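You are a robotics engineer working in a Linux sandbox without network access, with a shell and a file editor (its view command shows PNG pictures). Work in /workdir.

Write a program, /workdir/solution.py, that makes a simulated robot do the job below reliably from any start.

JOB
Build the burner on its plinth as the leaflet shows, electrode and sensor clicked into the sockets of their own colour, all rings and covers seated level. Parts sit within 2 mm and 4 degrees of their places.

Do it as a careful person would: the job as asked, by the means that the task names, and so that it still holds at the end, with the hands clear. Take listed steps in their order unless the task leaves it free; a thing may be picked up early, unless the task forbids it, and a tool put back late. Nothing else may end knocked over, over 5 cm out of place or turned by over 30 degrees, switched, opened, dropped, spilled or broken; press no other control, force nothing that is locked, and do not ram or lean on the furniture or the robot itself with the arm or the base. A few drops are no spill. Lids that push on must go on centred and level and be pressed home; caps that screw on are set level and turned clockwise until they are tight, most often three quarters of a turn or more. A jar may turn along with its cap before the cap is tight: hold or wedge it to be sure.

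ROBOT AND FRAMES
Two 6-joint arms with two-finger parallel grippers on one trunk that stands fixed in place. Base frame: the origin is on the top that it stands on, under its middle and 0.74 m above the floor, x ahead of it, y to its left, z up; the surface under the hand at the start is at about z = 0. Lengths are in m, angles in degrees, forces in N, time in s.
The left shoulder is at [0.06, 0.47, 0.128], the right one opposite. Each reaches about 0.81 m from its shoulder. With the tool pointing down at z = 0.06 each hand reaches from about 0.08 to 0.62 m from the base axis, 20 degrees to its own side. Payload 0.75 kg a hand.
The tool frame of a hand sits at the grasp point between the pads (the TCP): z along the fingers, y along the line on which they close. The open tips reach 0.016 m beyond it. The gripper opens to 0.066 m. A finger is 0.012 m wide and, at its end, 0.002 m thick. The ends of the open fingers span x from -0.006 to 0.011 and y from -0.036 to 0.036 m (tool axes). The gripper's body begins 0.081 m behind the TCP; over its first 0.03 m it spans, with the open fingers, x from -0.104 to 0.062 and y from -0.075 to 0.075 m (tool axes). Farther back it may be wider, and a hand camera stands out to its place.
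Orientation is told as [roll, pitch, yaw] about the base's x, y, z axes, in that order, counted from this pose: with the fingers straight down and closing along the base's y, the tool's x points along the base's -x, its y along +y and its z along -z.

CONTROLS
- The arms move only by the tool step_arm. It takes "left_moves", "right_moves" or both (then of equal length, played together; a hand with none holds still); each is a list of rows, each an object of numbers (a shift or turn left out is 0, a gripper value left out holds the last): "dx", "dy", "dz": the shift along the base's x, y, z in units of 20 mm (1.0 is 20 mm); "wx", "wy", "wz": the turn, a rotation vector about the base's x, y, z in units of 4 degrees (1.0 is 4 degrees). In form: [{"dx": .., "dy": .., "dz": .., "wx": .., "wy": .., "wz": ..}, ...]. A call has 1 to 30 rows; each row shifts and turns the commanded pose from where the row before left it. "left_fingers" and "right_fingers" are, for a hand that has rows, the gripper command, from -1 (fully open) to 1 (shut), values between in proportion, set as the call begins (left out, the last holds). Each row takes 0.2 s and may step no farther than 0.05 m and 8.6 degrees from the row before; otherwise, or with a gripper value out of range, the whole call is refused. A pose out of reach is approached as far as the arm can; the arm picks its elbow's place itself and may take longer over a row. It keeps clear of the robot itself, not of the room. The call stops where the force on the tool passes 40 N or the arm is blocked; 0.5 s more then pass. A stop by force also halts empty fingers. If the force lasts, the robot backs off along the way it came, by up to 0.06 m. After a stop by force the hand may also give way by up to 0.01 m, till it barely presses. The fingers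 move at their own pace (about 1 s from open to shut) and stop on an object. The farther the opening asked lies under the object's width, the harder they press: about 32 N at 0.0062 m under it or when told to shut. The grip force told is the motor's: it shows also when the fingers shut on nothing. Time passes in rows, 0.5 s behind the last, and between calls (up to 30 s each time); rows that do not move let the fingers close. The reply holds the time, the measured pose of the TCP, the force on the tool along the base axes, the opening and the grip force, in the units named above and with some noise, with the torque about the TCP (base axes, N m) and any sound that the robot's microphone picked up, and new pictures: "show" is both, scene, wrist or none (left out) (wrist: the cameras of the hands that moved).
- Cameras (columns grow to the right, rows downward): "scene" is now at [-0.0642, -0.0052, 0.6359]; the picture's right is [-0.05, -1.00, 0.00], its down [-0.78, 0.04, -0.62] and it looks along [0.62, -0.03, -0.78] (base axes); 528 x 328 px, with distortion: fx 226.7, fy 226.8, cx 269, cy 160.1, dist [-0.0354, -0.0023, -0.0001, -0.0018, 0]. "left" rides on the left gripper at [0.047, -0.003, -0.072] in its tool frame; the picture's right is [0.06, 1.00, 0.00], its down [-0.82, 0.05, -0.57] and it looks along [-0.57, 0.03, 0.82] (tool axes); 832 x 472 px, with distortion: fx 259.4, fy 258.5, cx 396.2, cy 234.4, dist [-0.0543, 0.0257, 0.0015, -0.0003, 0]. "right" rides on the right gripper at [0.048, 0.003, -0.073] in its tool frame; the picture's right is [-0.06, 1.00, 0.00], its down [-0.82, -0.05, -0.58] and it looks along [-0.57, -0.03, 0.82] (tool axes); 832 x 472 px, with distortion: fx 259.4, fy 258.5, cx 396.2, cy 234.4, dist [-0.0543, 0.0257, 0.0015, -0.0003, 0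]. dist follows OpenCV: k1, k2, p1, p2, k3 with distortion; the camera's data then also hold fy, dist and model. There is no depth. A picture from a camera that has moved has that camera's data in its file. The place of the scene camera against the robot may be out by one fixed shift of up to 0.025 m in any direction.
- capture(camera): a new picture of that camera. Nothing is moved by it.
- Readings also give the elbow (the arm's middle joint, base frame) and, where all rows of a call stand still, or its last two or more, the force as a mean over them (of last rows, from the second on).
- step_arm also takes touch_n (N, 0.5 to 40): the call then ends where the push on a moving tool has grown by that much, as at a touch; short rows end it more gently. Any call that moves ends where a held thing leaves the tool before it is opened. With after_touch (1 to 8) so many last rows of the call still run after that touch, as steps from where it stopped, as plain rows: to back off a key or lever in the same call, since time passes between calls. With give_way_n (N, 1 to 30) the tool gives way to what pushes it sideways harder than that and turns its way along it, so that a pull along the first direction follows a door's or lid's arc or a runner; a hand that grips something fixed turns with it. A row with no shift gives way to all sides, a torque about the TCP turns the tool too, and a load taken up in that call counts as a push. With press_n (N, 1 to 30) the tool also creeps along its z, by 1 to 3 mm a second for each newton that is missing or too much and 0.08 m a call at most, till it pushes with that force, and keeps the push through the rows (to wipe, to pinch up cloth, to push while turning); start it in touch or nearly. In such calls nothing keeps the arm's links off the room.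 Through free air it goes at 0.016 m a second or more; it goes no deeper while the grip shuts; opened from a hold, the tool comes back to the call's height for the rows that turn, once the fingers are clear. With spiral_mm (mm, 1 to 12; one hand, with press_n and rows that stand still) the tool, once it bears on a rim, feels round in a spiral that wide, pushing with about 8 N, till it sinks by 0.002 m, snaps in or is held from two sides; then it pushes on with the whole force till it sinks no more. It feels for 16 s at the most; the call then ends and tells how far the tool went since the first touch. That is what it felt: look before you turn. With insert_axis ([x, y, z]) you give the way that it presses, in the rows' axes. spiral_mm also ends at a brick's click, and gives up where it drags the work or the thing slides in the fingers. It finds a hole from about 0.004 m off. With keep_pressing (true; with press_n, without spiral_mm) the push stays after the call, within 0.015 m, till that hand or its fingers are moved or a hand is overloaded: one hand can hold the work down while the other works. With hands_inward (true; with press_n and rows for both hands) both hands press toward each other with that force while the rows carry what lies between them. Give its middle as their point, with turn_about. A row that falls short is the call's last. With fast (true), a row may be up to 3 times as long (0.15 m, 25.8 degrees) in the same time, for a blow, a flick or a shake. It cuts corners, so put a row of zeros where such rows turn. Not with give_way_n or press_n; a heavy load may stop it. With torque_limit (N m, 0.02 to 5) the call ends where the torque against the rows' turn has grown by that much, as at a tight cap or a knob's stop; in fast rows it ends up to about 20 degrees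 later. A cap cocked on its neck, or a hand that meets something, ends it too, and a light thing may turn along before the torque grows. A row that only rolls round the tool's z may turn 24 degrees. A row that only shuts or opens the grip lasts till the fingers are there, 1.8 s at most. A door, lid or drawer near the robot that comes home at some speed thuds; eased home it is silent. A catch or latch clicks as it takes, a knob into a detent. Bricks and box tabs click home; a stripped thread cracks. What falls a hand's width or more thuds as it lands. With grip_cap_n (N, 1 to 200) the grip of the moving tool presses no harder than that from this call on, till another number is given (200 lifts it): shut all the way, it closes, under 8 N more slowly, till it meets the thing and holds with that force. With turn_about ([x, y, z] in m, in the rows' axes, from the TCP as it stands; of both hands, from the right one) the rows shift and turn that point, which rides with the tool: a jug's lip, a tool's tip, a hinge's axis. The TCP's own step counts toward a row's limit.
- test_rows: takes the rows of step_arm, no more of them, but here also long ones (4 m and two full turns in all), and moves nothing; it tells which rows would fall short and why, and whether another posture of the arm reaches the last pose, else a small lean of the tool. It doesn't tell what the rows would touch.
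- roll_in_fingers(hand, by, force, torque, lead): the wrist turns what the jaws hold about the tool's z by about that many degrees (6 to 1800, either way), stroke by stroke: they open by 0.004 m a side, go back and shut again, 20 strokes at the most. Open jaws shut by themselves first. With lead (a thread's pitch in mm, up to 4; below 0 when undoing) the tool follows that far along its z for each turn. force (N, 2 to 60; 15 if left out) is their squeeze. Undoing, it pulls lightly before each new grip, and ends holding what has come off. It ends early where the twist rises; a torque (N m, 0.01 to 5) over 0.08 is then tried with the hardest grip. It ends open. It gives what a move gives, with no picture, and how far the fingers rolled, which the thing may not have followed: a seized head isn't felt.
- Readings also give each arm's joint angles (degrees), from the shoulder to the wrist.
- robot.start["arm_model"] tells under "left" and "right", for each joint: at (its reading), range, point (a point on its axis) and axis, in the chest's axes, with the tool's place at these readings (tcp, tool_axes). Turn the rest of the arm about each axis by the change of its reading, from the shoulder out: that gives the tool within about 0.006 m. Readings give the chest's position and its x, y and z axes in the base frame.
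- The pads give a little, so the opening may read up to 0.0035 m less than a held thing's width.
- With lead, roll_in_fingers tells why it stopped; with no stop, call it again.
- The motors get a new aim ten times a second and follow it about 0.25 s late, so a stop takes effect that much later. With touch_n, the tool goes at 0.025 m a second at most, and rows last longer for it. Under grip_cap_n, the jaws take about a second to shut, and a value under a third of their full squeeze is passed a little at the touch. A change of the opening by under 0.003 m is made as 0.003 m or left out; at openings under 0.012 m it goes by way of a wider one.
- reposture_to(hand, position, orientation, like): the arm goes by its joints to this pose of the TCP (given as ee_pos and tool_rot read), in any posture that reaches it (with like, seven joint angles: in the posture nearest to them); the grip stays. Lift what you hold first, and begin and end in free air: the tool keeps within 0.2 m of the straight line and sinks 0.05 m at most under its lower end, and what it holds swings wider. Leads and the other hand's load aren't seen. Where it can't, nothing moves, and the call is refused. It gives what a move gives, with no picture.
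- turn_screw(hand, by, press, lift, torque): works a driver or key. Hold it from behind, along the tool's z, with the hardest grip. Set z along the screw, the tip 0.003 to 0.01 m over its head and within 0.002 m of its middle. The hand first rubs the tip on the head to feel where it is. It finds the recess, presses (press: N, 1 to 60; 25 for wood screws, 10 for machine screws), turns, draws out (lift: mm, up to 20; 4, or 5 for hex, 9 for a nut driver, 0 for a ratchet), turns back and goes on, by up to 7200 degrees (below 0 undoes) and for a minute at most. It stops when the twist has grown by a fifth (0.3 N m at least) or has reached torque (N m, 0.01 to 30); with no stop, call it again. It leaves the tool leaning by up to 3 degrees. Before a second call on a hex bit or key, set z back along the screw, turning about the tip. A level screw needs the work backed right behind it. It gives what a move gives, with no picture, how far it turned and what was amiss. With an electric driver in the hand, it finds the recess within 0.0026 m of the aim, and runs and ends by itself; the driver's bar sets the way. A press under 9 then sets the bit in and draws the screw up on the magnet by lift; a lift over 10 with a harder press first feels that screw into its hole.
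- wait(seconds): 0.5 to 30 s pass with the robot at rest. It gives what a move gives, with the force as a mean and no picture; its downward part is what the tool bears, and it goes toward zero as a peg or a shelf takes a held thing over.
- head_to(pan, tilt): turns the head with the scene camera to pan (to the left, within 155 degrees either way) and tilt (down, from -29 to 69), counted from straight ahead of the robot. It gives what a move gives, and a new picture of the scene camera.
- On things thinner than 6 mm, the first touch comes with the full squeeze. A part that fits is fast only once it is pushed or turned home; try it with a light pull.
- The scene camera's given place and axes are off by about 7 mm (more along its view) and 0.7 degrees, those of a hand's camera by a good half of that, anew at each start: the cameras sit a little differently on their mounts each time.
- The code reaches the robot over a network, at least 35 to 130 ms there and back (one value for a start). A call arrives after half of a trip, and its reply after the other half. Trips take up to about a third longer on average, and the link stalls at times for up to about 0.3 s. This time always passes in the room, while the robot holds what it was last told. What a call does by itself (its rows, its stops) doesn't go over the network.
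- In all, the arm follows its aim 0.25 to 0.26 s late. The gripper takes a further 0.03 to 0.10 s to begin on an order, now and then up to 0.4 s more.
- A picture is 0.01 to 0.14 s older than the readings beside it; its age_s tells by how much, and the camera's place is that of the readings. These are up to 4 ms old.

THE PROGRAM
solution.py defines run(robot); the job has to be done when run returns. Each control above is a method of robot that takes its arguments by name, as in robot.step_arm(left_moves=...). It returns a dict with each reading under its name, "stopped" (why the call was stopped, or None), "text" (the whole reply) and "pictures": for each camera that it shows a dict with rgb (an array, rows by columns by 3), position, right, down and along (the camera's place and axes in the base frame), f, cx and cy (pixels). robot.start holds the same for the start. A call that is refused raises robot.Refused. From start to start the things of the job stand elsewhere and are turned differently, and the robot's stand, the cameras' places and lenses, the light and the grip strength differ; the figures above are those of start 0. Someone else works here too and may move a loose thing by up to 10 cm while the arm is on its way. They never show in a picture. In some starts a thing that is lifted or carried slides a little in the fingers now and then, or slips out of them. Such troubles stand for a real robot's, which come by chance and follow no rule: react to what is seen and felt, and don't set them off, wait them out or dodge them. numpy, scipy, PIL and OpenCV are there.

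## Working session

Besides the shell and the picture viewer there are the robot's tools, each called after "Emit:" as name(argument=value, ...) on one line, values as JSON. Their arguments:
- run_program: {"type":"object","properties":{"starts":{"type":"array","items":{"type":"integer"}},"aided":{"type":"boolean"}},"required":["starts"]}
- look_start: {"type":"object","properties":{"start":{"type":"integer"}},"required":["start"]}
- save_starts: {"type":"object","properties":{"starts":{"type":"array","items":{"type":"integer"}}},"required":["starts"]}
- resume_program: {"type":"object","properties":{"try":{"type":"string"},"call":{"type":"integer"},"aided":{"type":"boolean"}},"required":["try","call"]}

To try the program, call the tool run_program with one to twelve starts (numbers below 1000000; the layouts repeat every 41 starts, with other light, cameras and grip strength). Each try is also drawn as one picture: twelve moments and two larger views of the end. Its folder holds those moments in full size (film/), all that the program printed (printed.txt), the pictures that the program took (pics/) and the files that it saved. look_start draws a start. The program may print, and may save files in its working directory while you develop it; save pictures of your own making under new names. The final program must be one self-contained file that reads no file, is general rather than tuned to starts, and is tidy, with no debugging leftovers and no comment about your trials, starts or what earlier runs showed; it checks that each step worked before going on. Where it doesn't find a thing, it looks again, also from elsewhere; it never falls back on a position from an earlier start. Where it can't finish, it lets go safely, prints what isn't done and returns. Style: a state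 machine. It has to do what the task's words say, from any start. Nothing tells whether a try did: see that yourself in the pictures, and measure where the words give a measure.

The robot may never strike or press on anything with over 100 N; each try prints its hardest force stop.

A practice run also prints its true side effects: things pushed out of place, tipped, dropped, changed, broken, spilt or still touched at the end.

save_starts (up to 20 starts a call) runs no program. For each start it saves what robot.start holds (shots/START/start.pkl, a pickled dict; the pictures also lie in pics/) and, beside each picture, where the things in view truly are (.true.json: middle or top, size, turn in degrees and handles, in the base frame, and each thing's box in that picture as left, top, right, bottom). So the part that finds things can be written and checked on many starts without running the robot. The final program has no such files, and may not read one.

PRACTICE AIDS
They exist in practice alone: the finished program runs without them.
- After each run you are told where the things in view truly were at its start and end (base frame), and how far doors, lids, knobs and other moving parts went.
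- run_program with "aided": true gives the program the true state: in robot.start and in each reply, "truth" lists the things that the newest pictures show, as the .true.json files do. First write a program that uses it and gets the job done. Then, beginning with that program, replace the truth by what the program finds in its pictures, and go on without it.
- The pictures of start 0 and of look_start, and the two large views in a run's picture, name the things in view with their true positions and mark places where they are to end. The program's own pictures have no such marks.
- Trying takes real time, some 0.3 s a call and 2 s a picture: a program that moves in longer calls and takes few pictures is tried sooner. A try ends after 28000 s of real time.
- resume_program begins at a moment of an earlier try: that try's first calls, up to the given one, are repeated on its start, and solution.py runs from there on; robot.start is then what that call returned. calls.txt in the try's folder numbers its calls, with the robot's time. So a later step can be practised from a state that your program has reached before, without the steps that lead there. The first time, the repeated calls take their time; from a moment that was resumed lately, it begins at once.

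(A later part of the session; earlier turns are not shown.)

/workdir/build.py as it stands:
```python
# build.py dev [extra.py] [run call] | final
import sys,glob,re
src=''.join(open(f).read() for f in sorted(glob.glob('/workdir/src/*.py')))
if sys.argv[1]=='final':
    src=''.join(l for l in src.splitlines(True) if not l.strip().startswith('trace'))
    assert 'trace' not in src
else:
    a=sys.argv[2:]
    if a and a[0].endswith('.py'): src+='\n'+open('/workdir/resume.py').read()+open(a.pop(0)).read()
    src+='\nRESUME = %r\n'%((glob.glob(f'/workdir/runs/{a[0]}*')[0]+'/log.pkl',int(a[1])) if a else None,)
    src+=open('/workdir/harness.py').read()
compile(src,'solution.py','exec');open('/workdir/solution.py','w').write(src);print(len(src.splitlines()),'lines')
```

```bash
cd /workdir; cp -r src src_v30; python3 build.py dev; cat src/a_math.py src/b_shape.py src/c_parts.py src/d_view.py
```

```text
1879 lines
import collections
import copy
import functools
import itertools
import re

import cv2
import numpy as np
from scipy.linalg import eigh
from scipy.optimize import least_squares
from scipy.spatial.transform import Rotation

MM = 0.001
DEG = np.pi / 180
UP = np.array([0.0, 0.0, 1.0])
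FINGERS_DOWN = np.diag([-1.0, 1.0, -1.0])


# ---------------------------------------------------------------- rigid motions

def turn(vector):
    return cv2.Rodrigues(np.asarray(vector, float))[0]


def turn_vector(matrix):
    return Rotation.from_matrix(matrix).as_rotvec()


def pose(place=(0, 0, 0), axes=None):
    result = np.eye(4)
    result[:3, 3] = place
    if axes is not None:
        result[:3, :3] = axes
    return result


def level_pose(x, y, z, yaw=0.0):
    return pose((x, y, z), turn(UP * yaw))


def spun(frame, angles):
    return np.array([frame @ level_pose(0, 0, 0, angle) for angle in angles])


def hand_pose(place, yaw, pitch=0.0):
    return pose(place, turn(UP * yaw) @ turn([0, pitch, 0]) @ FINGERS_DOWN)


def inverse(frame):
    return pose(-frame[:3, :3].T @ frame[:3, 3], frame[:3, :3].T)


def carry(frame, points):
    return np.asarray(points, float) @ frame[:3, :3].T + frame[:3, 3]


def nudged(frame, step):
    """The frame shifted by step[:3] and turned about its origin by step[3:], both in the outer axes."""
    return pose(frame[:3, 3] + step[:3], turn(step[3:]) @ frame[:3, :3])


def shifted(frame, shift):
    return pose(frame[:3, 3] + shift, frame[:3, :3])


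def gap(goal, frame):
    """The step for which nudged(frame, step) is the goal; also for stacks of frames."""
    turned = turn_vector(goal[..., :3, :3] @ np.swapaxes(frame[..., :3, :3], -1, -2))
    return np.concatenate([goal[..., :3, 3] - frame[..., :3, 3], turned], -1)


def cross_matrix(v):
    return np.array([[0, -v[2], v[1]], [v[2], 0, -v[0]], [-v[1], v[0], 0.0]])


def wrap(angle):
    return (angle + np.pi) % (2 * np.pi) - np.pi


def yaw_of(frame):
    return np.arctan2(frame[1, 0], frame[0, 0])


def tilt_of(frame):
    return np.arccos(np.clip(frame[2, 2], -1, 1))


def unit(v):
    return v / (np.linalg.norm(v, axis=-1, keepdims=True) + 1e-12)


def squared_up(columns):
    return Rotation.from_matrix(np.array(columns, float).T).as_matrix()


# ---------------------------------------------------------------- shapes

class Shape:
    """Turned bodies and straight edges, given in mm in a thing's own frame (z up from its foot).

    A body is ((x, y), corners): the place of its axis and the (radius, height) corners of its section.
    A smooth shape shows no edges but its contour.
    """

    def __init__(self, bodies=(), lines=(), smooth=False):
        self.bodies, self.lines, self.smooth = list(bodies), list(lines), smooth
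        points, tangents, faces = [], [], []
        for axis, corners in bodies:
            for (radius, height), following in zip(corners, corners[1:]):
                faces.append((*axis, radius, height, *following))
            for radius, height in set(corners):
                if radius > 0:
                    angle = np.linspace(0, 2 * np.pi, 14 + int(1.4 * radius), endpoint=False)
                    outward = np.c_[np.cos(angle), np.sin(angle), 0 * angle]
                    points.append(outward * radius + (*axis, height))
                    tangents.append(np.cross(UP, outward))
        for start, end in np.array(lines, float):
            count = max(6, int(np.linalg.norm(end - start) / 4))
            points.append(start + np.outer((np.arange(count) + 0.5) / count, end - start))
            tangents.append(np.tile(unit(end - start), (count, 1)))
        self.points = np.vstack(points) * MM
        self.tangents = np.vstack(tangents)
        self.faces = np.array(faces, float).reshape(-1, 6) * MM
        self.height = self.points[:, 2].max()
        self.radius = np.hypot(*self.points[:, :2].T).max()

    def joined(self, other, place):
        """This shape with another one standing on it at that place (mm)."""
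        bodies = [(np.add(axis, place[:2]), [(radius, height + place[2]) for radius, height in corners])
                  for axis, corners in other.bodies]
        return Shape(self.bodies + bodies, self.lines + [np.add(line, place) for line in other.lines])

    def skin(self):
        """Points about a millimetre apart all over the turned faces."""
        found = []
        for x, y, r0, z0, r1, z1 in self.faces:
            for share in np.linspace(0, 1, 3 + int(np.hypot(r1 - r0, z1 - z0) / MM))[1:-1]:
                radius, height = r0 + share * (r1 - r0), z0 + share * (z1 - z0)
                angle = np.linspace(0, 2 * np.pi, 4 + int(6 * radius / MM), endpoint=False)
                found.append(np.c_[x + radius * np.cos(angle), y + radius * np.sin(angle), height + 0 * angle])
        return np.vstack(found)

    def flanks(self, eye):
        """Points along the contours of the outer walls, as seen from the eye."""
        found = [np.zeros((0, 3))]
        for x, y, radius, low, upper_radius, high in self.faces:
            distance = np.hypot(eye[0] - x, eye[1] - y)
            if radius == upper_radius and high - low > 4 * MM and distance > 1.2 * radius:
                heights = np.arange(low + MM, high - MM / 2, 1.5 * MM)
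                for side in (-1, 1):
                    angle = np.arctan2(eye[1] - y, eye[0] - x) + side * np.arccos(radius / distance)
                    found.append(np.outer(heights, UP) + (x + radius * np.cos(angle), y + radius * np.sin(angle), 0))
        return np.vstack(found)

    def hides(self, points, eye):
        """Which of the points lie behind one of the faces, as seen from the eye."""
        way = unit(eye - points)
        x, y, r0, z0, r1, z1 = self.faces.T
        px, py, pz = points[:, :1] - x, points[:, 1:2] - y, points[:, 2:] - z0
        wx, wy, wz = way[:, :1], way[:, 1:2], way[:, 2:] + 1e-9
        rise = np.where(z1 == z0, 1e-6, z1 - z0)
        slope = (r1 - r0) / rise
        radius, growth = r0 + slope * pz, slope * wz
        a = wx * wx + wy * wy - growth * growth
        b = px * wx + py * wy - radius * growth
        square = b * b - a * (px * px + py * py - radius * radius)
        hidden = np.zeros(len(points), bool)
        for sign in (-1, 1):
            distance = (sign * np.sqrt(np.abs(square)) - b) / a
            share = (pz + distance * wz) / rise
            hidden |= ((square > 0) & (distance > 0.5 * MM) & (share >= 0) & (share <= 1)).any(1)
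        return hidden

    def outline(self, eye):
        """The edge points that can be seen from the eye, with their tangents."""
        flanks = self.flanks(eye)
        points = np.vstack([self.points, flanks])
        tangents = np.vstack([self.tangents, np.tile(UP, (len(flanks), 1))])
        shown = ~self.hides(points, eye)
        if self.smooth:
            shown &= ~self.hides(points, 2 * points - eye)
        return points[shown], tangents[shown]


def rectangle(half_x, half_y, height):
    corners = [(half_x * a, half_y * b, height) for a, b in ((1, 1), (-1, 1), (-1, -1), (1, -1))]
    return list(zip(corners, corners[1:] + corners[:1]))


# ---------------------------------------------------------------- the burner and the fingers

SOCKETS = ((-32.55, 0), (0, 32.55))
STANDS = np.array([(x, y, 31.5) for x in (-68, 68) for y in (-68, 68)]) * MM

PLINTH_RINGS = [((0, 0), [(58.8, 31), (58.8, 45), (51.5, 45), (50.1, 43.45), (50.1, 32)]),
                ((0, 0), [(17.8, 32), (17.8, 45), (12.35, 45), (11.2, 43.6), (11.2, 32)])]
PLINTH_SOCKETS = [(socket, [(7.45, 32), (7.45, 42.45), (2.75, 42.45), (0, 42.3)]) for socket in SOCKETS]
PLINTH = Shape(PLINTH_RINGS + PLINTH_SOCKETS, rectangle(92, 92, 30.8))
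PLINTH_PLAIN = Shape(PLINTH_RINGS, rectangle(92, 92, 30.8))
PLINTH_AFAR = Shape(PLINTH_RINGS, rectangle(92, 92, 30.8) + rectangle(100, 100, 27))
PLINTH_KEYS = Shape(PLINTH_SOCKETS)
PLINTH_BLOCK = Shape(lines=rectangle(101, 101, 32))
HOLDER = Shape(lines=rectangle(50, 12.5, 23))
HOLDER_PLACES = ((30, 0, 13), (-30, 0, 13))
HOLDER_TOP = Shape([(place[:2], [(0, 22.5), (12.5, 22.5)]) for place in HOLDER_PLACES])

PIN = Shape([((0, 0), [(0, 0), (2.2, 0), (2.2, 10), (5.1, 10), (5.1, 32.7), (3, 37.9), (1.3, 37.9), (1.3, 45), (0, 45)])])
PIN_TIP = np.array([0, 0, 44.0]) * MM
TUBE = Shape([((0, 0), [(7.05, 0), (9.7, 0), (10.85, 1.2), (10.85, 10.5), (13.5, 10.5), (13.5, 31.6), (12.1, 34), (9.4, 34),
                        (7.05, 0)])])
BRASS_RING = Shape([((0, 0), [(48.2, 1.3), (49.5, 0), (60, 0), (60, 12.6), (59, 14), (49.5, 14), (48.2, 12.7), (48.2, 1.3)])])
BLACK_RING = Shape([((0, 0), [(42.75, 0), (46.4, 0), (46.4, 6), (62.5, 6), (62.5, 10), (60.15, 12.6), (42.75, 13), (42.75, 0)])])
CROWN = Shape([((0, 0), [(14.3, 0), (22, 0), (22, 17.5), (21.4, 19), (15.4, 19), (14.3, 17.5), (14.3, 0)])])
COVER = Shape([((0, 0), [(0, 0), (13.1, 0), (13.1, 6.3), (24.5, 6.3), (24.5, 12.6), (0, 15)])], smooth=True)

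HEAD_RIM = ((0, 0), [(43.3, 0), (50, 0), (50, 6), (60, 6), (60, 16), (47, 16), (47, 20.9), (45.9, 22), (43.3, 22), (43.3, 0)])
HEAD_HUB = ((0, 0), [(14.2, 7), (20.6, 7), (20.6, 16.2), (15.25, 16.2), (14.2, 14.5), (14.2, 7)])
HEAD_EYELETS = [(socket, [(5.6, 8.9), (11.6, 8.9), (11.6, 14.9), (7.1, 14.9), (5.6, 13.25), (5.6, 8.9)]) for socket in SOCKETS]
HEAD_SPOKES = [[turn(UP * angle * DEG) @ (radius, side, 14.5) for radius in (22, 41)]
               for angle in (15, 135, 255, 315) for side in (-2.7, 2.7)]
HEAD = Shape([HEAD_RIM, HEAD_HUB] + HEAD_EYELETS, HEAD_SPOKES)
HEAD_ROUND = Shape([HEAD_RIM, HEAD_HUB])
HEAD_KEYS = Shape(HEAD_EYELETS, HEAD_SPOKES)

FINGER = np.array([(15.8, 17.6, -20.0), (8.6, 2.1, 16.0), (8.6, 0.2, 16.0), (-1.3, 0.2, 16.0), (-23.4, 6.3, -45.2)])
WIDEST = 0.066


def finger_corners(opening):
    """For both fingers the corners (mm, tool frame) of the contour that the hand's camera sees."""
    return [(FINGER + (0, opening / MM / 2, 0)) * (1, side, 1) for side in (1, -1)]


def finger_shape(opening):
    return Shape(lines=[(corners[i], corners[i + 1]) for corners in finger_corners(opening) for i in (0, 2, 3)])


def hand_points(opening):
    """Points (tool frame) all round both fingers, and on the front of the gripper's body."""
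    fingers = []
    for back in (0, 3, 6, 10, 15, 21, 28, 36, 48, 62):
        left, right = -1.3 - 0.37 * back, 8.6 + 0.2 * back
        for x in np.linspace(left, right, 4 + back // 8):
            for y in np.linspace(0.2 + 0.09 * back, 2.1 + 0.43 * back, 2 + back // 12):
                fingers += [(x, side * (opening / MM / 2 + y), 16 - back) for side in (1, -1)]
    body = itertools.product(np.linspace(-104, 62, 7), np.linspace(-75, 75, 7), [-76])
    return np.array(fingers) * MM, np.array(list(body) + [(65, 0, -62)]) * MM

# ---------------------------------------------------------------- pictures

class View:
    """A picture, its lens and the camera's frame (x right, y down, z ahead)."""

    def __init__(self, picture):
        self.image = cv2.GaussianBlur(np.asarray(picture['rgb'], np.float32), (0, 0), 0.5)
        self.focus = np.array([picture['f'], picture.get('fy', picture['f'])])
        self.middle = np.array([picture['cx'], picture['cy']])
        self.distortion = picture.get('dist', [0.0] * 5)
        self.frame = pose(picture['position'], squared_up([picture[name] for name in ('right', 'down', 'along')]))
        self.grain = float(np.median(np.linalg.norm(np.diff(self.image[::4], axis=1), axis=2)))
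        self.hiders = []
        self.mask([])

    def mask(self, polygons):
        """Leave these polygons and the picture's border out of all searching."""
        self.open = np.pad(np.ones(np.array(self.image.shape[:2]) - 8, np.uint8), 4)
        for polygon in polygons:
            cv2.fillPoly(self.open, [np.int32(polygon)], 0)
            cv2.polylines(self.open, [np.int32(polygon)], True, 0, 9)
        self.brightness = float(np.median(self.image[::4, ::4][self.open[::4, ::4] > 0].mean(1)))
        self._slants = None

    def behind(self, *hiders):
        """This picture with things (shape, frame) that hide what lies behind them."""
        view = copy.copy(self)
        view.hiders = list(hiders)
        return view

    def seen_from(self, frame):
        """This picture with its camera told in that frame."""
        view = copy.copy(self)
        view.frame = inverse(frame) @ self.frame
        view.hiders = [(shape, inverse(frame) @ place) for shape, place in self.hiders]
        return view

    def pixels(self, points):
        """Pixels of points in the base frame; points outside the lens's cone come out far off the picture."""
        local = (points - self.frame[:3, 3]) @ self.frame[:3, :3]
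        depth = np.maximum(local[..., 2], 1e-3)
        x, y = local[..., 0] / depth, local[..., 1] / depth
        k1, k2, p1, p2, k3 = self.distortion
        r2 = x * x + y * y
        scale = 1 + r2 * (k1 + r2 * (k2 + r2 * k3))
        plane = np.stack([x * scale + 2 * p1 * x * y + p2 * (r2 + 2 * x * x),
                          y * scale + 2 * p2 * x * y + p1 * (r2 + 2 * y * y)], -1)
        return np.where((r2 < 4)[..., None], plane * self.focus + self.middle, -1e3)

    def edge_pixels(self, points, tangents):
        """Pixels of edge points, the edges' normals in the picture, and how long a metre of edge looks."""
        pixels = self.pixels(points)
        along = (self.pixels(points + 1e-4 * tangents) - pixels) / 1e-4
        return pixels, unit(along)[..., ::-1] * (1, -1), np.linalg.norm(along, axis=-1)

    def shows(self, pixels):
        columns = np.clip(np.round(pixels[..., 0]), 0, self.open.shape[1] - 1).astype(int)
        rows = np.clip(np.round(pixels[..., 1]), 0, self.open.shape[0] - 1).astype(int)
        return self.open[rows, columns] > 0

    def unhidden(self, points, hiders):
        """Which points in the base frame this picture shows, with these things in the way."""
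        shown = self.shows(self.pixels(points))
        for hider, place in hiders:
            shown &= ~hider.hides(carry(inverse(place), points), carry(inverse(place), self.frame[:3, 3]))
        return shown

    def outline(self, shape, frame):
        """The shape's edge points and tangents that this picture shows, in the shape's frame."""
        points, tangents = shape.outline(carry(inverse(frame), self.frame[:3, 3]))
        shown = self.unhidden(carry(frame, points), self.hiders)
        return points[shown], tangents[shown]

    def colours(self, shape, frame):
        """The picture's colours at points of the shape's skin that it shows."""
        points = carry(frame, shape.skin[np.linspace(0, len(shape.skin) - 1, 400).astype(int)])
        pixels = self.pixels(points[self.unhidden(points, self.hiders + [(shape, frame)])])
        return sample(self.image, pixels[None])[0] if len(pixels) else np.zeros((0, 3))

    def slants(self):
        """For each pixel the doubled angle of its edge as a vector, of length 0 (no edge) to 1 (a clear one)."""
        if self._slants is None:
            self._slants = edge_slants(self.image, self.grain) * self.open[..., None]
        return self._slants

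    def nearest_edges(self, pixels, normals, reach):
        """How far along each normal the nearest edge lies (px), and how clear it is (0 to 1)."""
        steps = np.arange(-reach - 1, reach + 1.01, 0.25)
        tangents = normals[:, ::-1] * (-1, 1)
        across = pixels[:, None] + normals[:, None] * steps[:, None]
        profile = sum(sample(self.image, across + k * tangents[:, None], cv2.INTER_CUBIC)
                      for k in (-1.5, -0.5, 0.5, 1.5)) / 4
        slope = np.linalg.norm(profile[:, 4:] - profile[:, :-4], axis=2)
        before, here, after = slope[:, :-2], slope[:, 1:-1], slope[:, 2:]
        steps = steps[3:-3]
        peaks = np.where((here > after) & (here >= before), np.maximum(here - 1.2 * self.grain - 0.5, 0), 0)
        best = np.arange(len(pixels)), np.argmax(np.sqrt(peaks) * np.exp(-0.5 * (steps / reach) ** 2), axis=1)
        bend = before[best] - 2 * here[best] + after[best] - 1e-9
        offsets = steps[best[1]] + 0.25 * np.clip(0.5 * (before[best] - after[best]) / bend, -1, 1)
        return offsets, peaks[best] / (peaks[best] + 4)


def sample(image, pixels, method=cv2.INTER_LINEAR):
    return cv2.remap(image, pixels.astype(np.float32), None, method, borderMode=cv2.BORDER_CONSTANT)


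def edge_slants(image, grain):
    smooth = cv2.GaussianBlur(image, (0, 0), 0.8)
    gx, gy = cv2.Sobel(smooth, cv2.CV_32F, 1, 0) / 8, cv2.Sobel(smooth, cv2.CV_32F, 0, 1) / 8
    xx, yy, xy = (gx * gx).sum(2), (gy * gy).sum(2), (gx * gy).sum(2)
    return np.dstack([xx - yy, 2 * xy]) / (xx + yy + (2 + grain) ** 2)[..., None]


# ---------------------------------------------------------------- fitting shapes to pictures

# How far (px) the rounds of a fit look for edges.
WIDE, CLOSE, FINE = (8, 7, 6, 5, 4, 3, 2, 1.5), (4, 3, 2, 2, 1.5, 1.5), (2, 1.5, 1.5)


class Sighting:
    """Where a shape was found, how well that is known, and how much of its outline was met by edges."""

    def __init__(self, frame, certainty, match, count):
        self.frame, self.certainty, self.match, self.count = frame, certainty, match, count


def edge_equations(shape, frame, view, reach):
    """For each outline point: its motion across its edge per step of the frame, the way to go, and a weight."""
    points, tangents = view.outline(shape, frame)
    if not len(points):
        return np.zeros((0, 6)), np.zeros(0), np.zeros(0)
    points = carry(frame, points)
    pixels, normals, _ = view.edge_pixels(points, tangents @ frame[:3, :3].T)
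    offsets, weights = view.nearest_edges(pixels, normals, reach)
    by_shift = np.stack([((view.pixels(points + 1e-5 * axis) - pixels) * normals).sum(1) / 1e-5
                         for axis in np.eye(3)], 1)
    return np.hstack([by_shift, np.cross(points - frame[:3, 3], by_shift)]), offsets, weights


def fit(shape, guess, views, spread, reaches=CLOSE):
    """Draw the shape's outline onto the pictures' edges; spread is the guess's doubt along and about x, y, z."""
    frame, prior = guess, np.diag(np.asarray(spread, float) ** -2.0)
    for reach in reaches:
        rows, offsets, weights = (np.concatenate(column) for column in
                                  zip(*[edge_equations(shape, frame, view, reach) for view in views]))
        step = np.zeros(6)
        for width in (1.0, 0.6, 0.4, 0.3, 0.25):
            trust = weights / (1 + ((offsets - rows @ step) / (width * reach)) ** 2)
            certainty = (rows * trust[:, None]).T @ rows
            step = np.linalg.solve(certainty + prior, rows.T @ (trust * offsets) + prior @ gap(guess, frame))
        frame = nudged(frame, step)
    met = weights * np.exp(-((offsets - rows @ step) / 0.7) ** 2)
    ways = unit(rows[:, :3])
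    met_by_way = eigh((ways * met[:, None]).T @ ways, ways.T @ ways + 1e-3 * np.eye(3), eigvals_only=True)
    return Sighting(frame, certainty, np.prod(np.abs(met_by_way)) ** (1 / 3), len(met))


def slants_under(shape, frames, views, most_points):
    """For many frames that are much alike, at points of the outline: how clear an edge is there, and how far along it."""
    clear, along = [np.zeros((len(frames), 0))], [np.zeros((len(frames), 0))]
    for view in views:
        points, tangents = view.outline(shape, frames[len(frames) // 2])
        if len(points):
            some = np.linspace(0, len(points) - 1, min(most_points, len(points))).astype(int)
            axes = frames[:, :3, :3].transpose(0, 2, 1)
            pixels, normals, _ = view.edge_pixels(points[some] @ axes + frames[:, None, :3, 3], tangents[some] @ axes)
            slants = sample(view.slants(), pixels)
            nx, ny = normals[..., 0], normals[..., 1]
            clear.append(np.linalg.norm(slants, axis=2))
            along.append(slants[..., 0] * (nx * nx - ny * ny) + slants[..., 1] * 2 * nx * ny)
    return np.hstack(clear), np.hstack(along)


def edge_scores(shape, frames, views, most_points=120):
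    """For each of the frames, how well the shape's outline runs along edges there."""
    along = slants_under(shape, frames, views, most_points)[1]
    return along.sum(1) / (along.shape[1] + 10)


def purity(shape, frame, views):
    """The share of the edges under the outline that run along it; on a mere pattern it is near 0."""
    clear, along = slants_under(shape, frame[None], views, 1000)
    return along.sum() / (clear.sum() + 1e-6)


def best_fit(shape, frames, views, spread, keep=3, reaches=CLOSE):
    """The best of the fits that start from the likeliest frames."""
    likeliest = frames[np.argsort(-edge_scores(shape, frames, views))[:keep]]
    return max((fit(shape, frame, views, spread, reaches) for frame in likeliest), key=lambda sighting: sighting.match)


def grid(width, step, third=0.0, third_step=1.0):
    """Vectors on a grid that reaches out by width in x and y, and by third in z."""
    lines = [np.arange(-round(w / s), round(w / s) + 1) * s for w, s in ((width, step), (width, step), (third, third_step))]
    return np.array(list(itertools.product(*lines)))


def around(frame, shifts=((0, 0, 0),), turns=((0, 0, 0),), height=0.0):
    """The frame, turned in each way about its point at that height, and shifted in each way."""
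    axes = Rotation.from_rotvec(np.array(turns, float)).as_matrix() @ frame[:3, :3]
    frames = np.tile(np.eye(4), (len(axes), len(shifts), 1, 1))
    frames[..., :3, :3] = axes[:, None]
    frames[..., :3, 3] = (carry(frame, UP * height) - axes[:, :, 2] * height)[:, None] + shifts
    return frames.reshape(-1, 4, 4)


# ---------------------------------------------------------------- the table seen from above

class Chart:
    """A grid over the part of the table that the arms work on; rows run along x, columns along y."""

    def __init__(self, step):
        self.step, self.corner = step, np.array([0.04, -0.72])
        self.places = self.corner + step * np.moveaxis(np.mgrid[:int(0.62 / step), :int(1.38 / step)], 0, -1)

    def cells(self, points):
        cells = np.round((points[..., :2] - self.corner) / self.step).astype(int)
        return tuple(np.moveaxis(np.clip(cells, 0, np.array(self.places.shape[:2]) - 1), -1, 0))

    def laid(self, view, height):
        """The picture as laid onto the level plane at that height, and where it shows that plane."""
        pixels = view.pixels(np.dstack([self.places, np.full(self.places.shape[:2], height)]))
        return sample(view.image, pixels), view.shows(pixels)

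    def spots(self, shape, frames, views, keep, region=True):
        """The likeliest poses of a shape that stands like one of the frames, but anywhere in the region."""
        layers = functools.cache(lambda level: self.edges(views, level * 4 * MM))
        scores = np.array([self.votes(shape, frame, layers) for frame in frames])
        return [shifted(frames[scores[:, row, column].argmax()], (*self.places[row, column], 0))
                for row, column in self.peaks(scores.max(0), keep, region)]

    def blobs(self, shape, floor, views, keep, region):
        """The places where something of the size of the lying shape stands out most by its colour from all round it."""
        colours, cover, height = 0, 1e-3, floor + shape.radius
        for view in views:
            image, shown = self.laid(view, height)
            colours, cover = colours + shown[..., None] * np.log(image / view.brightness + 0.1), cover + shown[..., None]
        colours = cv2.GaussianBlur(np.float32(colours / cover), (0, 0), 0.4 * shape.radius / self.step)
        colours -= 0.8 * colours.mean(2, keepdims=True)
        reach, ways = (shape.height / 2 + 0.012) / self.step, np.arange(0, 360, 30) * DEG
        contrasts = [np.linalg.norm(colours - np.roll(colours, (int(reach * np.cos(way)), int(reach * np.sin(way))), (0, 1)), axis=2)
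                     for way in ways]
        return [np.append(self.places[row, column], height)
                for row, column in self.peaks(np.min(contrasts, 0), keep, region & (cover[..., 0] > 1))]

    @staticmethod
    def peaks(scores, keep, region):
        """The cells of the highest local peaks in the region."""
        cells = np.argwhere(region & (scores == cv2.dilate(scores, np.ones((15, 15)))))
        return cells[np.argsort(-scores[tuple(cells.T)])[:keep]]

    def votes(self, shape, frame, layers):
        """For each cell, how well the outline of the shape, shifted there, runs along edges."""
        points, tangents = shape.outline(carry(inverse(frame), UP * 0.4))
        points, tangents = carry(frame, points), tangents @ frame[:3, :3].T
        levels = np.round(points[:, 2] / (4 * MM)).astype(int)
        size = int(np.abs(points[:, :2]).max() / self.step) + 1
        cells = np.round(points[:, :2] / self.step).astype(int) + size
        doubled = 2 * np.arctan2(tangents[:, 1], tangents[:, 0])
        weights = np.c_[np.cos(doubled), -np.sin(doubled), np.ones(len(doubled))]
        votes = np.zeros((3,) + self.places.shape[:2], np.float32)
        for level in set(levels):
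            kernel = np.zeros((2 * size + 1, 2 * size + 1, 3), np.float32)
            np.add.at(kernel, tuple(cells[levels == level].T), weights[levels == level])
            for k in range(3):
                votes[k] += cv2.filter2D(layers(level)[k], -1, kernel[..., k], borderType=cv2.BORDER_CONSTANT)
        return (votes[0] + votes[1]) / (votes[2] + 0.4 * len(points))

    def edges(self, views, height):
        """The sums over the pictures of both parts of their edges' slants at that height, and of their cover."""
        total = np.zeros((3,) + self.places.shape[:2], np.float32)
        for view in views:
            image, shown = self.laid(view, height)
            shown = cv2.erode(np.uint8(shown), np.ones((3, 3)))
            total += np.moveaxis(np.dstack([edge_slants(image, view.grain), shown]), -1, 0) * shown
        return total
```

```bash
cd /workdir; cat src/e_arm.py src/f_bench.py
```

```text
# ---------------------------------------------------------------- the arms

class Trouble(Exception):
    """A step did not work out."""


class Ear:
    """Counts by their sounds how many pins are latched: a latch snaps as it takes and pops as it lets go."""

    def __init__(self):
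        self.latched = 0

    def listen(self, reply):
        for sound in re.findall(r'snap|pop', ' '.join(re.findall(r'heard:.*', reply['text']))):
            self.latched = min(self.latched + 1, len(SOCKETS)) if sound == 'snap' else max(self.latched - 1, 0)
        trace('heard', re.findall(r'heard:.*', reply['text']), self.latched) if 'heard' in reply['text'] else None
        return reply


class Arm:
    """One arm with its gripper and camera. Poses are true ones, as far as base, offsets, flange and mount are known.

    The joints are soft and sticky: each stays put while its aim is within PLAY of it, and a small step
    ends within SCATTER of where it should. STIFFNESS is in N m per radian.
    """

    JOINTS = [0, 1, 3, 4, 5, 6]
    SHOULDER, WRIST = np.eye(6)[1], [3, 4]
    PLAY = np.array([0.2, 1.2, 0.35, 0.2, 0.2, 0.2]) * DEG
    SCATTER = np.array([0.05, 0, 0, 0.1, 0.15, 0.15]) * DEG
    STIFFNESS = np.array([230.0, 230.0, 450.0, 130.0, 130.0, 130.0])
    BEARING = 0.9 * DEG
    LOWEST = np.array([-160, -95, 18, -120, 25, -165]) * DEG
    HIGHEST = np.array([160, 66, 165, 120, 122, 165]) * DEG

    def __init__(self, robot, side, ear):
        self.robot, self.side, self.ear = robot, side, ear
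        self.sign = 1 if side == 'left' else -1
        model, chest = robot.start['arm_model'][side], np.array(robot.start['chest position'])
        self.model_joints = np.array(model['at'])[self.JOINTS] * DEG
        self.model_tool = pose(np.array(model['tcp']) + chest, squared_up(model['tool_axes']))
        self.pivots = np.array(model['point'])[self.JOINTS] + chest
        self.axes = unit(np.array(model['axis'])[self.JOINTS])
        self.set_errors(np.zeros(18))
        self.drag = self.PLAY[1]
        self.read(robot.start)
        self.nominal_mount = inverse(self.reading) @ View(robot.start['pictures'][side]).frame
        self.mount = self.nominal_mount
        self.aim = self.joints
        self.command = pose(self.reading[:3, 3], FINGERS_DOWN)
        self.sag = gap(self.reading, self.command)

    def set_errors(self, errors):
        """Take these errors of the joints' readings, of the flange's pose and of the base's pose, six each."""
        self.errors, self.offsets = errors, errors[:6]
        self.flange = nudged(np.eye(4), errors[6:12])
        self.base = nudged(pose(self.pivots[0]), errors[12:]) @ pose(-self.pivots[0])

    def kinematics(self, joints):
        """The tool's frame as the motors tell it, and its Jacobian, for one or many sets of joint angles."""
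        frame = np.broadcast_to(np.eye(4), joints.shape[:-1] + (4, 4))
        axes, pivots = [], []
        for axis, pivot, angle in zip(self.axes, self.pivots, np.moveaxis(joints - self.model_joints, -1, 0)):
            axes.append(frame[..., :3, :3] @ axis)
            pivots.append(frame[..., :3, :3] @ pivot + frame[..., :3, 3])
            twist = pose(np.cross(pivot, axis), cross_matrix(axis)) - np.diag([0, 0, 0, 1])
            angle = angle[..., None, None]
            frame = frame @ (np.eye(4) + np.sin(angle) * twist + (1 - np.cos(angle)) * (twist @ twist))
        frame = frame @ self.model_tool
        axes, levers = np.stack(axes, -2), frame[..., None, :3, 3] - np.stack(pivots, -2)
        return frame, np.swapaxes(np.concatenate([np.cross(axes, levers), axes], -1), -1, -2)

    def tool(self, joints=None):
        return self.base @ self.kinematics((self.joints if joints is None else joints) + self.offsets)[0] @ self.flange

    def heading(self, places):
        return np.arctan2(places[..., 1] - self.pivots[0, 1], places[..., 0] - self.pivots[0, 0])

    def outward(self, frame):
        """The level direction away from the trunk or from this arm's base, whichever is nearer."""
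        return unit(min(((frame[:3, 3] - place) * (1, 1, 0) for place in (0, self.pivots[0])), key=np.linalg.norm))

    def solve(self, goals, seeds=None):
        """Joint angles for one or many tool poses, and by how much they keep inside the limits (below 0: no way)."""
        goals = inverse(self.base) @ np.asarray(goals) @ inverse(self.flange)
        joints = seeds
        if seeds is None:
            heading = self.heading(goals[..., :3, 3])
            joints = np.zeros(heading.shape + (6,)) + np.array([0, 15, 75, 0, 80, 0]) * DEG
            joints[..., 0] = heading * self.axes[0, 2]
            roll = wrap(heading - np.arctan2(-goals[..., 0, 1], goals[..., 1, 1]))
            joints[..., 5] = roll * self.axes[0, 2]
        for _ in range(20):
            frames, jacobians = self.kinematics(joints + self.offsets)
            errors = gap(goals, frames)
            reached = np.abs(errors).max(-1) < 1e-5
            if reached.all():
                break
            transposed = np.swapaxes(jacobians, -1, -2)
            steps = np.linalg.solve(transposed @ jacobians + 1e-6 * np.eye(6), transposed @ errors[..., None])[..., 0]
            joints = joints + steps / np.maximum(1, np.abs(steps).max(-1, keepdims=True) / 0.3)
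        joints = wrap(joints)
        return joints, np.where(reached, np.minimum(joints - self.LOWEST, self.HIGHEST - joints).min(-1), -1.0)

    def read(self, reply):
        """Take in a reply; the joint angles are refined by the tool's pose, which is told more finely."""
        turned = Rotation.from_euler('xyz', reply[self.side + '_tool_rot'], degrees=True).as_matrix()
        self.reading = pose(reply[self.side + '_ee_pos'], turned @ FINGERS_DOWN)
        self.opening = reply[self.side + '_opening']
        self.force = np.array(reply[self.side + '_contact_force'])
        joints = np.array(reply[self.side + '_joint angles'])[self.JOINTS] * DEG
        frame, jacobian = self.kinematics(joints)
        weights = np.array([10.0] * 3 + [1.0] * 3)
        self.joints = joints + np.linalg.lstsq(np.vstack([jacobian * weights[:, None], np.eye(6)]),
                                               np.r_[gap(self.reading, frame) * weights, np.zeros(6)], rcond=None)[0]

    def rows_to(self, aims, split=True):
        """The rows that take the joints' aim through the given ones, and the command that they end on."""
        rows, command = [], self.command
        for frame in self.kinematics(np.array(aims))[0]:
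            step = gap(nudged(frame, -self.sag), command)
            command = nudged(command, step)
            count = int(max(np.linalg.norm(step[:3]) / 0.049, np.linalg.norm(step[3:]) / (8.4 * DEG))) * split + 1
            row = np.r_[step[:3] / 0.02, step[3:] / (4 * DEG)] / count
            rows += [dict(zip(('dx', 'dy', 'dz', 'wx', 'wy', 'wz'), row.tolist()))] * count
        return rows, command

    def send(self, aims, in_touch=False, **options):
        """Play the aims. In free air, what the joints then lag behind by more than their play is put down to sag."""
        rows, command = self.rows_to(aims)
        for first in range(0, len(rows), 30):
            last = first + 30 >= len(rows)
            reply = self.robot.step_arm(**{self.side + '_moves': rows[first:first + 30]}, **(options if last else {}))
            self.read(self.ear.listen(reply))
            if reply['stopped'] or 'out of reach' in reply['text']:
                trace('!!', reply['stopped'], [line[:200] for line in reply['text'].split('\n') if 'reach' in line])
                self.command, self.aim, self.sag = self.reading, self.joints, np.zeros(6)
                if in_touch or np.linalg.norm(gap(self.tool(aims[-1]), self.tool())[:3]) < 0.015:
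                    return reply
                raise Trouble('the arm was stopped on its way')
        self.command, self.aim = command, np.array(aims[-1])
        if not in_touch:
            self.aim = self.joints + np.clip(self.aim - self.joints, -self.PLAY, self.PLAY)
            self.sag = gap(self.kinematics(self.aim)[0], self.command)
        return reply

    def led(self, path):
        """Aims that run ahead of a path of joint angles by the joints' play."""
        steps = np.diff(np.vstack([self.joints, path]), axis=0)
        return path + self.PLAY * np.clip(steps / (0.1 * DEG), -1, 1)

    def line_to(self, goal, start, stride):
        """Joint angles along the straight line from the start's joint angles to a tool pose."""
        origin = self.tool(start)
        way = gap(goal, origin)
        count = int(max(np.linalg.norm(way[:3]) / stride, np.linalg.norm(way[3:]) / (5 * DEG))) + 1
        frames = [nudged(origin, way * (i + 1) / count) for i in range(count)]
        return self.solve(frames, np.tile(start, (count, 1)))[0]

    def arc_to(self, goal, start):
        """Joint angles that swing from the start's to a tool pose, with the tool in a flat arch."""
        end, origin = self.solve(goal)[0], self.tool(start)
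        distance = np.linalg.norm(goal[:3, 3] - origin[:3, 3])
        count = int(max(distance / 0.03, np.abs(end - start).max() / (7 * DEG))) + 3
        shares = (1 - np.cos(np.pi * np.arange(1, count + 1) / count)) / 2
        path = start + np.outer(shares, end - start)
        frames = self.tool(path)
        arch = min(0.1 * distance, 0.02) * np.sin(np.pi * shares)
        frames[:, 2, 3] = origin[2, 3] + shares * (goal[2, 3] - origin[2, 3]) + arch
        arched, margins = self.solve(frames, path)
        return np.where(margins[:, None] > 0, arched, path)

    def glide(self, goal, stride=0.012, **options):
        return self.send(self.led(self.line_to(goal, self.joints, stride)), **options)

    def swing(self, goal, **options):
        reply = self.send(self.led(self.arc_to(goal, self.joints)), **options)
        trace('swing', self.side, fmt(gap(goal, self.tool())), 'q', np.round(self.joints / DEG))
        return reply

    def allows(self, *goals, margin=0.0):
        """Whether the robot finds the way through these poses in reach and clear of itself, by that margin."""
        goals = [shifted(goal, -margin * self.outward(goal)) for goal in goals]
        path = self.arc_to(goals[0], self.joints)
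        for goal in goals[1:]:
            path = np.vstack([path, self.line_to(goal, path[-1], 0.03)])
        rows = self.rows_to(path[::-(len(path) // 30 + 1)][::-1], split=False)[0]
        text = self.ear.listen(self.robot.test_rows(**{self.side + '_moves': rows}))['text']
        trace('allows', text) if 'fall short' in text else None
        return 'fall short' not in text

    def dipped(self, carried, height, joints=None):
        """The joint angles at which the shoulder alone brings a frame that rides with the tool to that height."""
        joints = self.joints if joints is None else joints
        for _ in range(4):
            place = (self.tool(joints) @ carried)[:3, 3]
            joints = joints + self.SHOULDER * (place[2] - height) / np.linalg.norm(place[:2] - self.pivots[0, :2])
        return joints

    def lower_shoulder(self, angle):
        count = int(abs(angle) / (0.3 * DEG)) + 1
        self.send([self.aim + self.SHOULDER * angle * (i + 1) / count for i in range(count)], in_touch=True)

    def ease_shoulder(self):
        """Take the shoulder's aim back into its play, so that it neither creeps on nor bears down."""
        self.send([np.where(self.SHOULDER, self.joints + self.drag - 0.8 * self.PLAY, self.aim)], in_touch=True)

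    def hover(self, carried, height):
        """Come down to that height through free air by the shoulder alone; what it then lags by is its drag."""
        for _ in range(5):
            way = (self.dipped(carried, height) - self.joints)[1]
            if way < 0.13 * DEG:
                break
            self.lower_shoulder(way)
            self.drag = np.clip((self.aim - self.joints)[1], 0.6 * DEG, 2 * DEG)
        trace('hover', round(((self.tool() @ carried)[2, 3] - height) / MM, 1), _, 'drag', round(self.drag / DEG, 2))

    def dip(self, carried, height):
        """From hovering go on down by the shoulder alone, so that the other joints stay as they are."""
        self.lower_shoulder((self.dipped(carried, height) - self.aim)[1] + self.drag)

    def sink(self, carried, height):
        """Dip to that height in steps that bear down only lightly, till there or held up."""
        trace_history = []
        for _ in range(6):
            before, way = self.joints, (self.dipped(carried, height) - self.joints)[1]
            self.lower_shoulder(before[1] + self.drag + min(way, self.BEARING) - self.aim[1])
            trace_history.append(round(float((self.joints - before)[1] / DEG), 2))
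            if way < self.BEARING or (self.joints - before)[1] < 0.2 * self.BEARING:
                break
        trace('sink', trace_history, self.force)

    def slide(self, goal, carried, height):
        """Dip through the goal and on to that height, or till held up, in short steps that the wrist keeps plumb."""
        trace_history = []
        for _ in range(20):
            now, lags = (self.tool() @ carried)[2, 3], self.aim - self.joints
            trace_history.append((round((now - height) / MM), round(float(np.hypot(*gap(goal, self.tool() @ carried)[:2]) / MM), 1)))
            if now < height + 2 * MM or lags[1] > self.drag + self.BEARING:
                break
            ahead = self.tool(self.dipped(carried, min(now - 3 * MM, goal[2, 3]))) @ carried
            step = np.zeros(6)
            step[self.WRIST] = self.wrist_turns() @ (goal - ahead)[:2, 3]
            lead = np.clip(lags * np.sign(step), 0.7 * self.PLAY, 2 * self.PLAY)
            aim = np.where(np.abs(step) > 0.1 * DEG, self.joints + step + np.sign(step) * lead, self.aim)
            aim[1] = self.joints[1] + max(lags[1], self.drag) + self.BEARING / 2
            self.send([(self.aim + aim) / 2, aim], in_touch=True)
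        trace('slide', *trace_history)

    def wrist_turns(self):
        """The matrix that turns a level shift of the tool into turns of the wrist's first two joints."""
        return np.linalg.inv(self.kinematics(self.joints)[1][:2, self.WRIST])

    def stir(self):
        """While the shoulder bears down, lead the tool round a spiral with the wrist; tells whether it then sank."""
        start, wrist, across = self.joints, self.WRIST, self.wrist_turns()
        for index in range(1, 16):
            radius, angle = min(1 + 0.15 * index, 2.6) * MM * (index < 15), index * 65 * DEG
            aim, goal = self.aim.copy(), start[wrist] + across @ (radius * np.cos(angle), radius * np.sin(angle))
            aim[wrist] = goal + self.PLAY[wrist] * np.sign(goal - self.joints[wrist])
            self.send([aim], in_touch=True)
            if (self.joints - start)[1] > 0.4 * self.BEARING:
                trace('stir', index, round(float((self.joints - start)[1] / DEG), 2))
                return True
        trace('stir failed', round(float((self.joints - start)[1] / DEG), 2))
        return False

    def rise(self, height):
        """Go up by about that much by the shoulder alone."""
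        start = np.where(self.SHOULDER, self.joints - self.PLAY, self.aim)
        way = self.dipped(np.eye(4), self.tool()[2, 3] + height) - self.joints
        self.send([start + way * share for share in np.linspace(0, 1, 5)], in_touch=True)

    def steer(self, goal, carried, yaw_margin):
        """Turn base and wrist a little, so that a dip takes a frame that rides with the tool through the goal."""
        weights = 1 / np.array([0.6 * MM] * 3 + [1.3 * DEG, 1.3 * DEG, yaw_margin])
        trace_history = []
        for reluctance in np.linspace(1, 5, 12):
            joints = self.dipped(carried, goal[2, 3])
            tool = self.tool(joints)
            error = gap(goal, tool @ carried) * weights
            trace_history.append((round(float(np.linalg.norm(error[:3]) * 0.6), 1), round(float(np.linalg.norm(error[3:])), 1)))
            jacobian = self.kinematics(joints + self.offsets)[1]
            jacobian[:3] -= cross_matrix(tool[:3, :3] @ carried[:3, 3]) @ jacobian[3:]
            step = self.sparing_step(jacobian * weights[:, None], error, reluctance)
            if not step.any():
                break
            trace_history.append(''.join(map(str, np.flatnonzero(step))))
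            lead = np.maximum((self.aim - self.joints) * np.sign(step), 0.7 * self.PLAY)
            self.send([np.where(step, self.joints + step + np.sign(step) * lead, self.aim)], in_touch=True)
        trace('steer', *trace_history, fmt(error / weights))

    def sparing_step(self, jacobian, error, reluctance):
        """The step of base and wrist that leaves the least error, counting a cost for each joint that is moved."""
        costs = reluctance * (0.25 + 0.5 * (jacobian ** 2).sum(0) * self.SCATTER ** 2)
        choices = []
        for base, *wrist in itertools.product((False, True), repeat=4):
            used = np.array([base, True, False, *wrist])
            step, columns = np.zeros(6), jacobian[:, used]
            step[used] = np.linalg.solve(columns.T @ columns + np.eye(used.sum()) * 0.03 / DEG ** 2, columns.T @ error)
            choices.append((((error - jacobian @ step) ** 2).sum() + costs[used].sum(), step))
        return min(choices, key=lambda choice: choice[0])[1] * (1 - self.SHOULDER)

    def press(self, force):
        """Aim the soft joints further on, so that the tool bears down harder by that force."""
        way = self.kinematics(self.joints)[1][:3].T @ (-force * UP) / self.STIFFNESS
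        self.send([self.aim + way / 2, self.aim + way], in_touch=True)

    def relax(self):
        self.send([(self.aim + self.joints) / 2, self.joints], in_touch=True)

    def fingers(self, width):
        return {self.side + '_fingers': float(np.clip(1 - 2 * width / WIDEST, -1, 1))}

    def grip(self, width):
        self.send([self.aim], in_touch=True, **self.fingers(width))
        trace('grip', width, self.opening)

    def look(self):
        reply = self.send([self.aim], in_touch=True, show='wrist')
        view = View(reply['pictures'][self.side])
        view.arm, view.joints, view.opening = self, self.joints, self.opening
        self.place(view)
        trace_view(view)
        return view

    def place(self, view):
        """Give a picture of this hand its true camera frame, and mask the fingers in it."""
        view.frame = self.mount
        fingers = []
        for corners, outward in zip(finger_corners(view.opening), (1, -1)):
            pixels = view.pixels(corners * MM)
            edge = view.middle[0] + 1500 * outward
            fingers.append([(edge, pixels[0, 1] - 25), pixels[0] + (60 * outward, -5), *pixels,
                            4 * pixels[4] - 3 * pixels[3], (edge, 2000)])
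        view.mask(fingers)
        view.frame = self.tool(view.joints) @ self.mount


# ---------------------------------------------------------------- finding the plinth and truing the arms on it

def find_square(views, shape, doubt):
    """The best fit of a shape with the plinth's outline anywhere on the table, up to quarter turns."""
    frames = Chart(3 * MM).spots(PLINTH_AFAR, [level_pose(0, 0, 0, yaw * DEG) for yaw in range(0, 90, 3)], views, 3)
    return max((fit(shape, frame, views, [0.01, 0.01, doubt, 100 * doubt * DEG, 100 * doubt * DEG, 3 * DEG]) for frame in frames),
               key=lambda sighting: sighting.match)


class Bench:
    """Both arms, trued on the plinth, and the plinth's frame."""

    # Stations from which a hand looks at the plinth: distance, spin, lean outward and lean sideways.
    FAR_STATIONS = ((0.17, 20, 12, 0), (0.12, 80, 5, 0))
    NEAR_STATIONS = ((0.08, 90, 0, 18), (0.08, 10, 30, 0), (0.07, -80, 0, 0), (0.08, -20, 8, -18))

    def __init__(self, robot):
        self.robot, self.ear = robot, Ear()
        self.arms = [Arm(robot, side, self.ear) for side in ('left', 'right')]
        self.plinth = None
        self.views, self.bearings = [], {}

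    def park(self, arm):
        """Lift the hand and take it to its own side, out of the way."""
        goal = hand_pose((0.24, 0.42 * arm.sign, 0.24), 0.0)
        if np.linalg.norm(gap(goal, arm.tool())[:3]) < 0.05:
            return
        if arm.tool()[2, 3] < 0.12:
            arm.rise(0.135 - arm.tool()[2, 3])
        for _ in range(3):
            if arm.tool()[2, 3] > 0.11 and arm.allows(goal):
                break
            arm.glide(shifted(arm.tool(), 0.04 * UP + 0.03 * arm.outward(arm.tool())), in_touch=True)
        arm.swing(goal)

    def make_way(self, arm):
        self.park(next(other for other in self.arms if other is not arm))

    def station(self, arm, target, distance, spin, lean, side_lean=0):
        """A pose in easy reach whose fingers point at the target, or as near to it as the arm gets."""
        heading = arm.heading(target)
        outward = np.array([np.cos(heading), np.sin(heading), 0])
        axes = (turn(UP * heading) @ turn([side_lean * DEG, -lean * DEG, 0])
                @ turn(UP * spin * DEG * arm.sign) @ FINGERS_DOWN)
        goals = [pose(target - distance * axes[:, 2] + outward * way * MM, axes)
                 for way in sorted(range(-200, 150, 10), key=abs)]
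        return goals[int(np.argmax(arm.solve(goals)[1] > 6 * DEG))]

    def calibrate(self):
        """True both arms on the plinth, which has to stay where it is meanwhile."""
        self.views, self.bearings = [], {}
        for arm in self.arms:
            arm.set_errors(np.zeros(18))
        self.plinth = before = self.spot_plinth()
        for arm in self.arms:
            self.true_arm(arm)
        if np.linalg.norm(gap(self.spot_plinth(), before)[:2]) > 6 * MM:
            raise Trouble('the plinth was moved')
        self.views = list(self.bearings)
        self.turn_to_sockets()
        trace_keep(self)

    def spot_plinth(self):
        """The plinth's rough pose as the scene camera sees it, turning the head if need be."""
        for arm in self.arms:
            self.park(arm)
        for pan in (0, 20, -20):
            view = View(self.robot.head_to(pan=pan, tilt=54)['pictures']['scene'])
            seen = find_square([view], PLINTH_AFAR, 0.01)
            trace('scene', round(seen.match, 2), seen.frame[:3, 3], yaw_of(seen.frame) / DEG)
            if seen.match > 0.3:
                return level_pose(*seen.frame[:2, 3], 0, yaw_of(seen.frame))
        raise Trouble('the plinth was not found')

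    def true_arm(self, arm):
        """Look at the plinth from several sides to learn where this hand and its camera really are."""
        self.make_way(arm)
        for stations, doubt in ((self.FAR_STATIONS, 0.06), (self.NEAR_STATIONS, 0.025)):
            for station in stations:
                goal = self.station(arm, carry(self.plinth, (0, 0, 0.045)), *station)
                if arm.allows(goal):
                    arm.swing(goal)
                    self.views.append(arm.look())
            own = [view for view in self.views if view.arm is arm]
            self.find_mount(arm, own)
            for view in own:
                if view not in self.bearings:
                    self.take_bearing(view, doubt)
            misfit = self.adjust()
        if misfit > 1 * MM or sum(view in self.bearings for view in own) < 4:
            raise Trouble(f'the {arm.side} arm could not be trued on the plinth')

    def find_mount(self, arm, views):
        """The fingers show in every picture of a hand; where they do tells how its camera is mounted."""
        for view in views:
            view.frame = arm.nominal_mount
            view.mask([])
        shape = finger_shape(views[0].opening)
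        seen = best_fit(shape, around(np.eye(4), grid(14 * MM, 1.4 * MM, 18 * MM, 2 * MM)), views, [0.01] * 3 + [0.3 * DEG] * 3)
        arm.mount = inverse(seen.frame) @ arm.nominal_mount
        trace('mount', arm.side, round(seen.match, 2), fmt(gap(seen.frame, np.eye(4))))
        for view in views:
            arm.place(view)

    def take_bearing(self, view, doubt):
        """Measure the plinth's pose in one picture, searching that far round where it is expected."""
        frame, spread = self.plinth, [0.01] * 3 + [4 * DEG] * 3
        if doubt:
            shifts = grid(doubt, doubt / 16, 0.45 * doubt, 0.11 * doubt)
            frame = best_fit(PLINTH_PLAIN, around(frame, shifts), [view], spread, 4, WIDE).frame
        jolts = around(frame, grid(0, 1, 3 * MM, 1.5 * MM), grid(3 * DEG, 0.75 * DEG, 1.5 * DEG, 0.75 * DEG), 45 * MM)
        seen = best_fit(PLINTH_PLAIN, jolts, [view], spread, 3)
        trace('bearing', view.arm.side, round(seen.match, 2), seen.count, fmt(gap(seen.frame, self.plinth)))
        self.bearings.pop(view, None)
        if seen.match > 0.3 and seen.count > 150:
            scatter = np.linalg.inv(seen.certainty + 1e-3 * np.eye(6)) + np.diag([0.1 * MM] * 3 + [0.03 * DEG] * 3) ** 2
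            self.bearings[view] = (view.frame, seen.frame, np.linalg.inv(np.linalg.cholesky(scatter)))

    def adjust(self):
        """Fit the arms' errors and the plinth's pose to all bearings; tells the typical misfit that is left."""
        doubts = np.r_[np.array([0.8, 0.6, 0.8, 2.3, 2.3, 2.3]) * DEG, [0.5 * MM] * 3, [0.3 * DEG] * 3,
                       6 * MM, 6 * MM, 1.5 * MM, 0.3 * DEG, 0.3 * DEG, 0.1 * DEG]
        start = self.plinth

        def misfits(values):
            for arm, errors in zip(self.arms, values[3:].reshape(2, 18) * doubts):
                arm.set_errors(errors)
            self.plinth = nudged(start, np.array([values[0], values[1], 0, 0, 0, 5 * values[2]]) * 0.01)
            return [gap(camera @ inverse(view.arm.tool(view.joints) @ view.arm.mount) @ self.plinth, seen)
                    for view, (camera, seen, _) in self.bearings.items()]

        def residuals(values):
            weighted = [weight @ misfit for misfit, (_, _, weight) in zip(misfits(values), self.bearings.values())]
            return np.concatenate(weighted + [values[:3] / 4, values[3:]])

        first = np.concatenate([np.zeros(3)] + [arm.errors / doubts for arm in self.arms])
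        left = misfits(least_squares(residuals, first, loss='soft_l1', f_scale=2, ftol=1e-4).x)
        for view in self.views:
            view.arm.place(view)
        trace('adjust', self.plinth[:2, 3], round(yaw_of(self.plinth) / DEG, 2), *[f'{np.round(a.offsets / DEG, 2)} {fmt(a.errors[6:12])} {fmt(a.errors[12:])}' for a in self.arms], *['\n      ' + fmt(m) for m in left])
        return np.median([np.linalg.norm(misfit[:3]) for misfit in left]) if left else np.inf

    def turn_to_sockets(self):
        """Of the plinth's four quarter turns, take the one at which its sockets lie where the model has them."""
        quarters = [self.plinth @ level_pose(0, 0, 0, quarter * np.pi / 2) for quarter in range(4)]
        self.plinth = max(quarters, key=lambda frame: fit(PLINTH_KEYS, frame, self.views, [1e-4] * 6, (1.5,)).match)
        trace('quarter', yaw_of(self.plinth) / DEG, [round(fit(PLINTH_KEYS, frame, self.views, [1e-4] * 6, (1.5,)).match, 2) for frame in quarters])

    def survey(self, arm, sideways=0.0):
        """Pictures from high up that cover this arm's half of the table."""
        self.make_way(arm)
        views = []
        for x, y, lean in ((0.22, 0.15, -10), (0.2, 0.3, -5), (0.33, 0.3, 0), (0.36, 0.3, 15)):
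            goal = hand_pose((x, (y + sideways) * arm.sign, 0.26), 0.0, -lean * DEG)
            if arm.allows(goal):
                arm.swing(goal)
                views.append(arm.look())
        return views

    def look_round(self, arm, place):
        """Two close pictures of a place, from different sides."""
        self.make_way(arm)
        views = []
        for station in ((0, 8, 18), (0, 8, -18), (0, -12, 10), (0, 25, 0), (60, 0, 0), (-60, 0, 0)):
            goal = self.station(arm, place, 0.085, *station)
            if len(views) < 2 and arm.allows(goal):
                arm.swing(goal, **arm.fingers(WIDEST))
                views.append(arm.look())
        if not views:
            raise Trouble('no camera gets near it')
        return views
```

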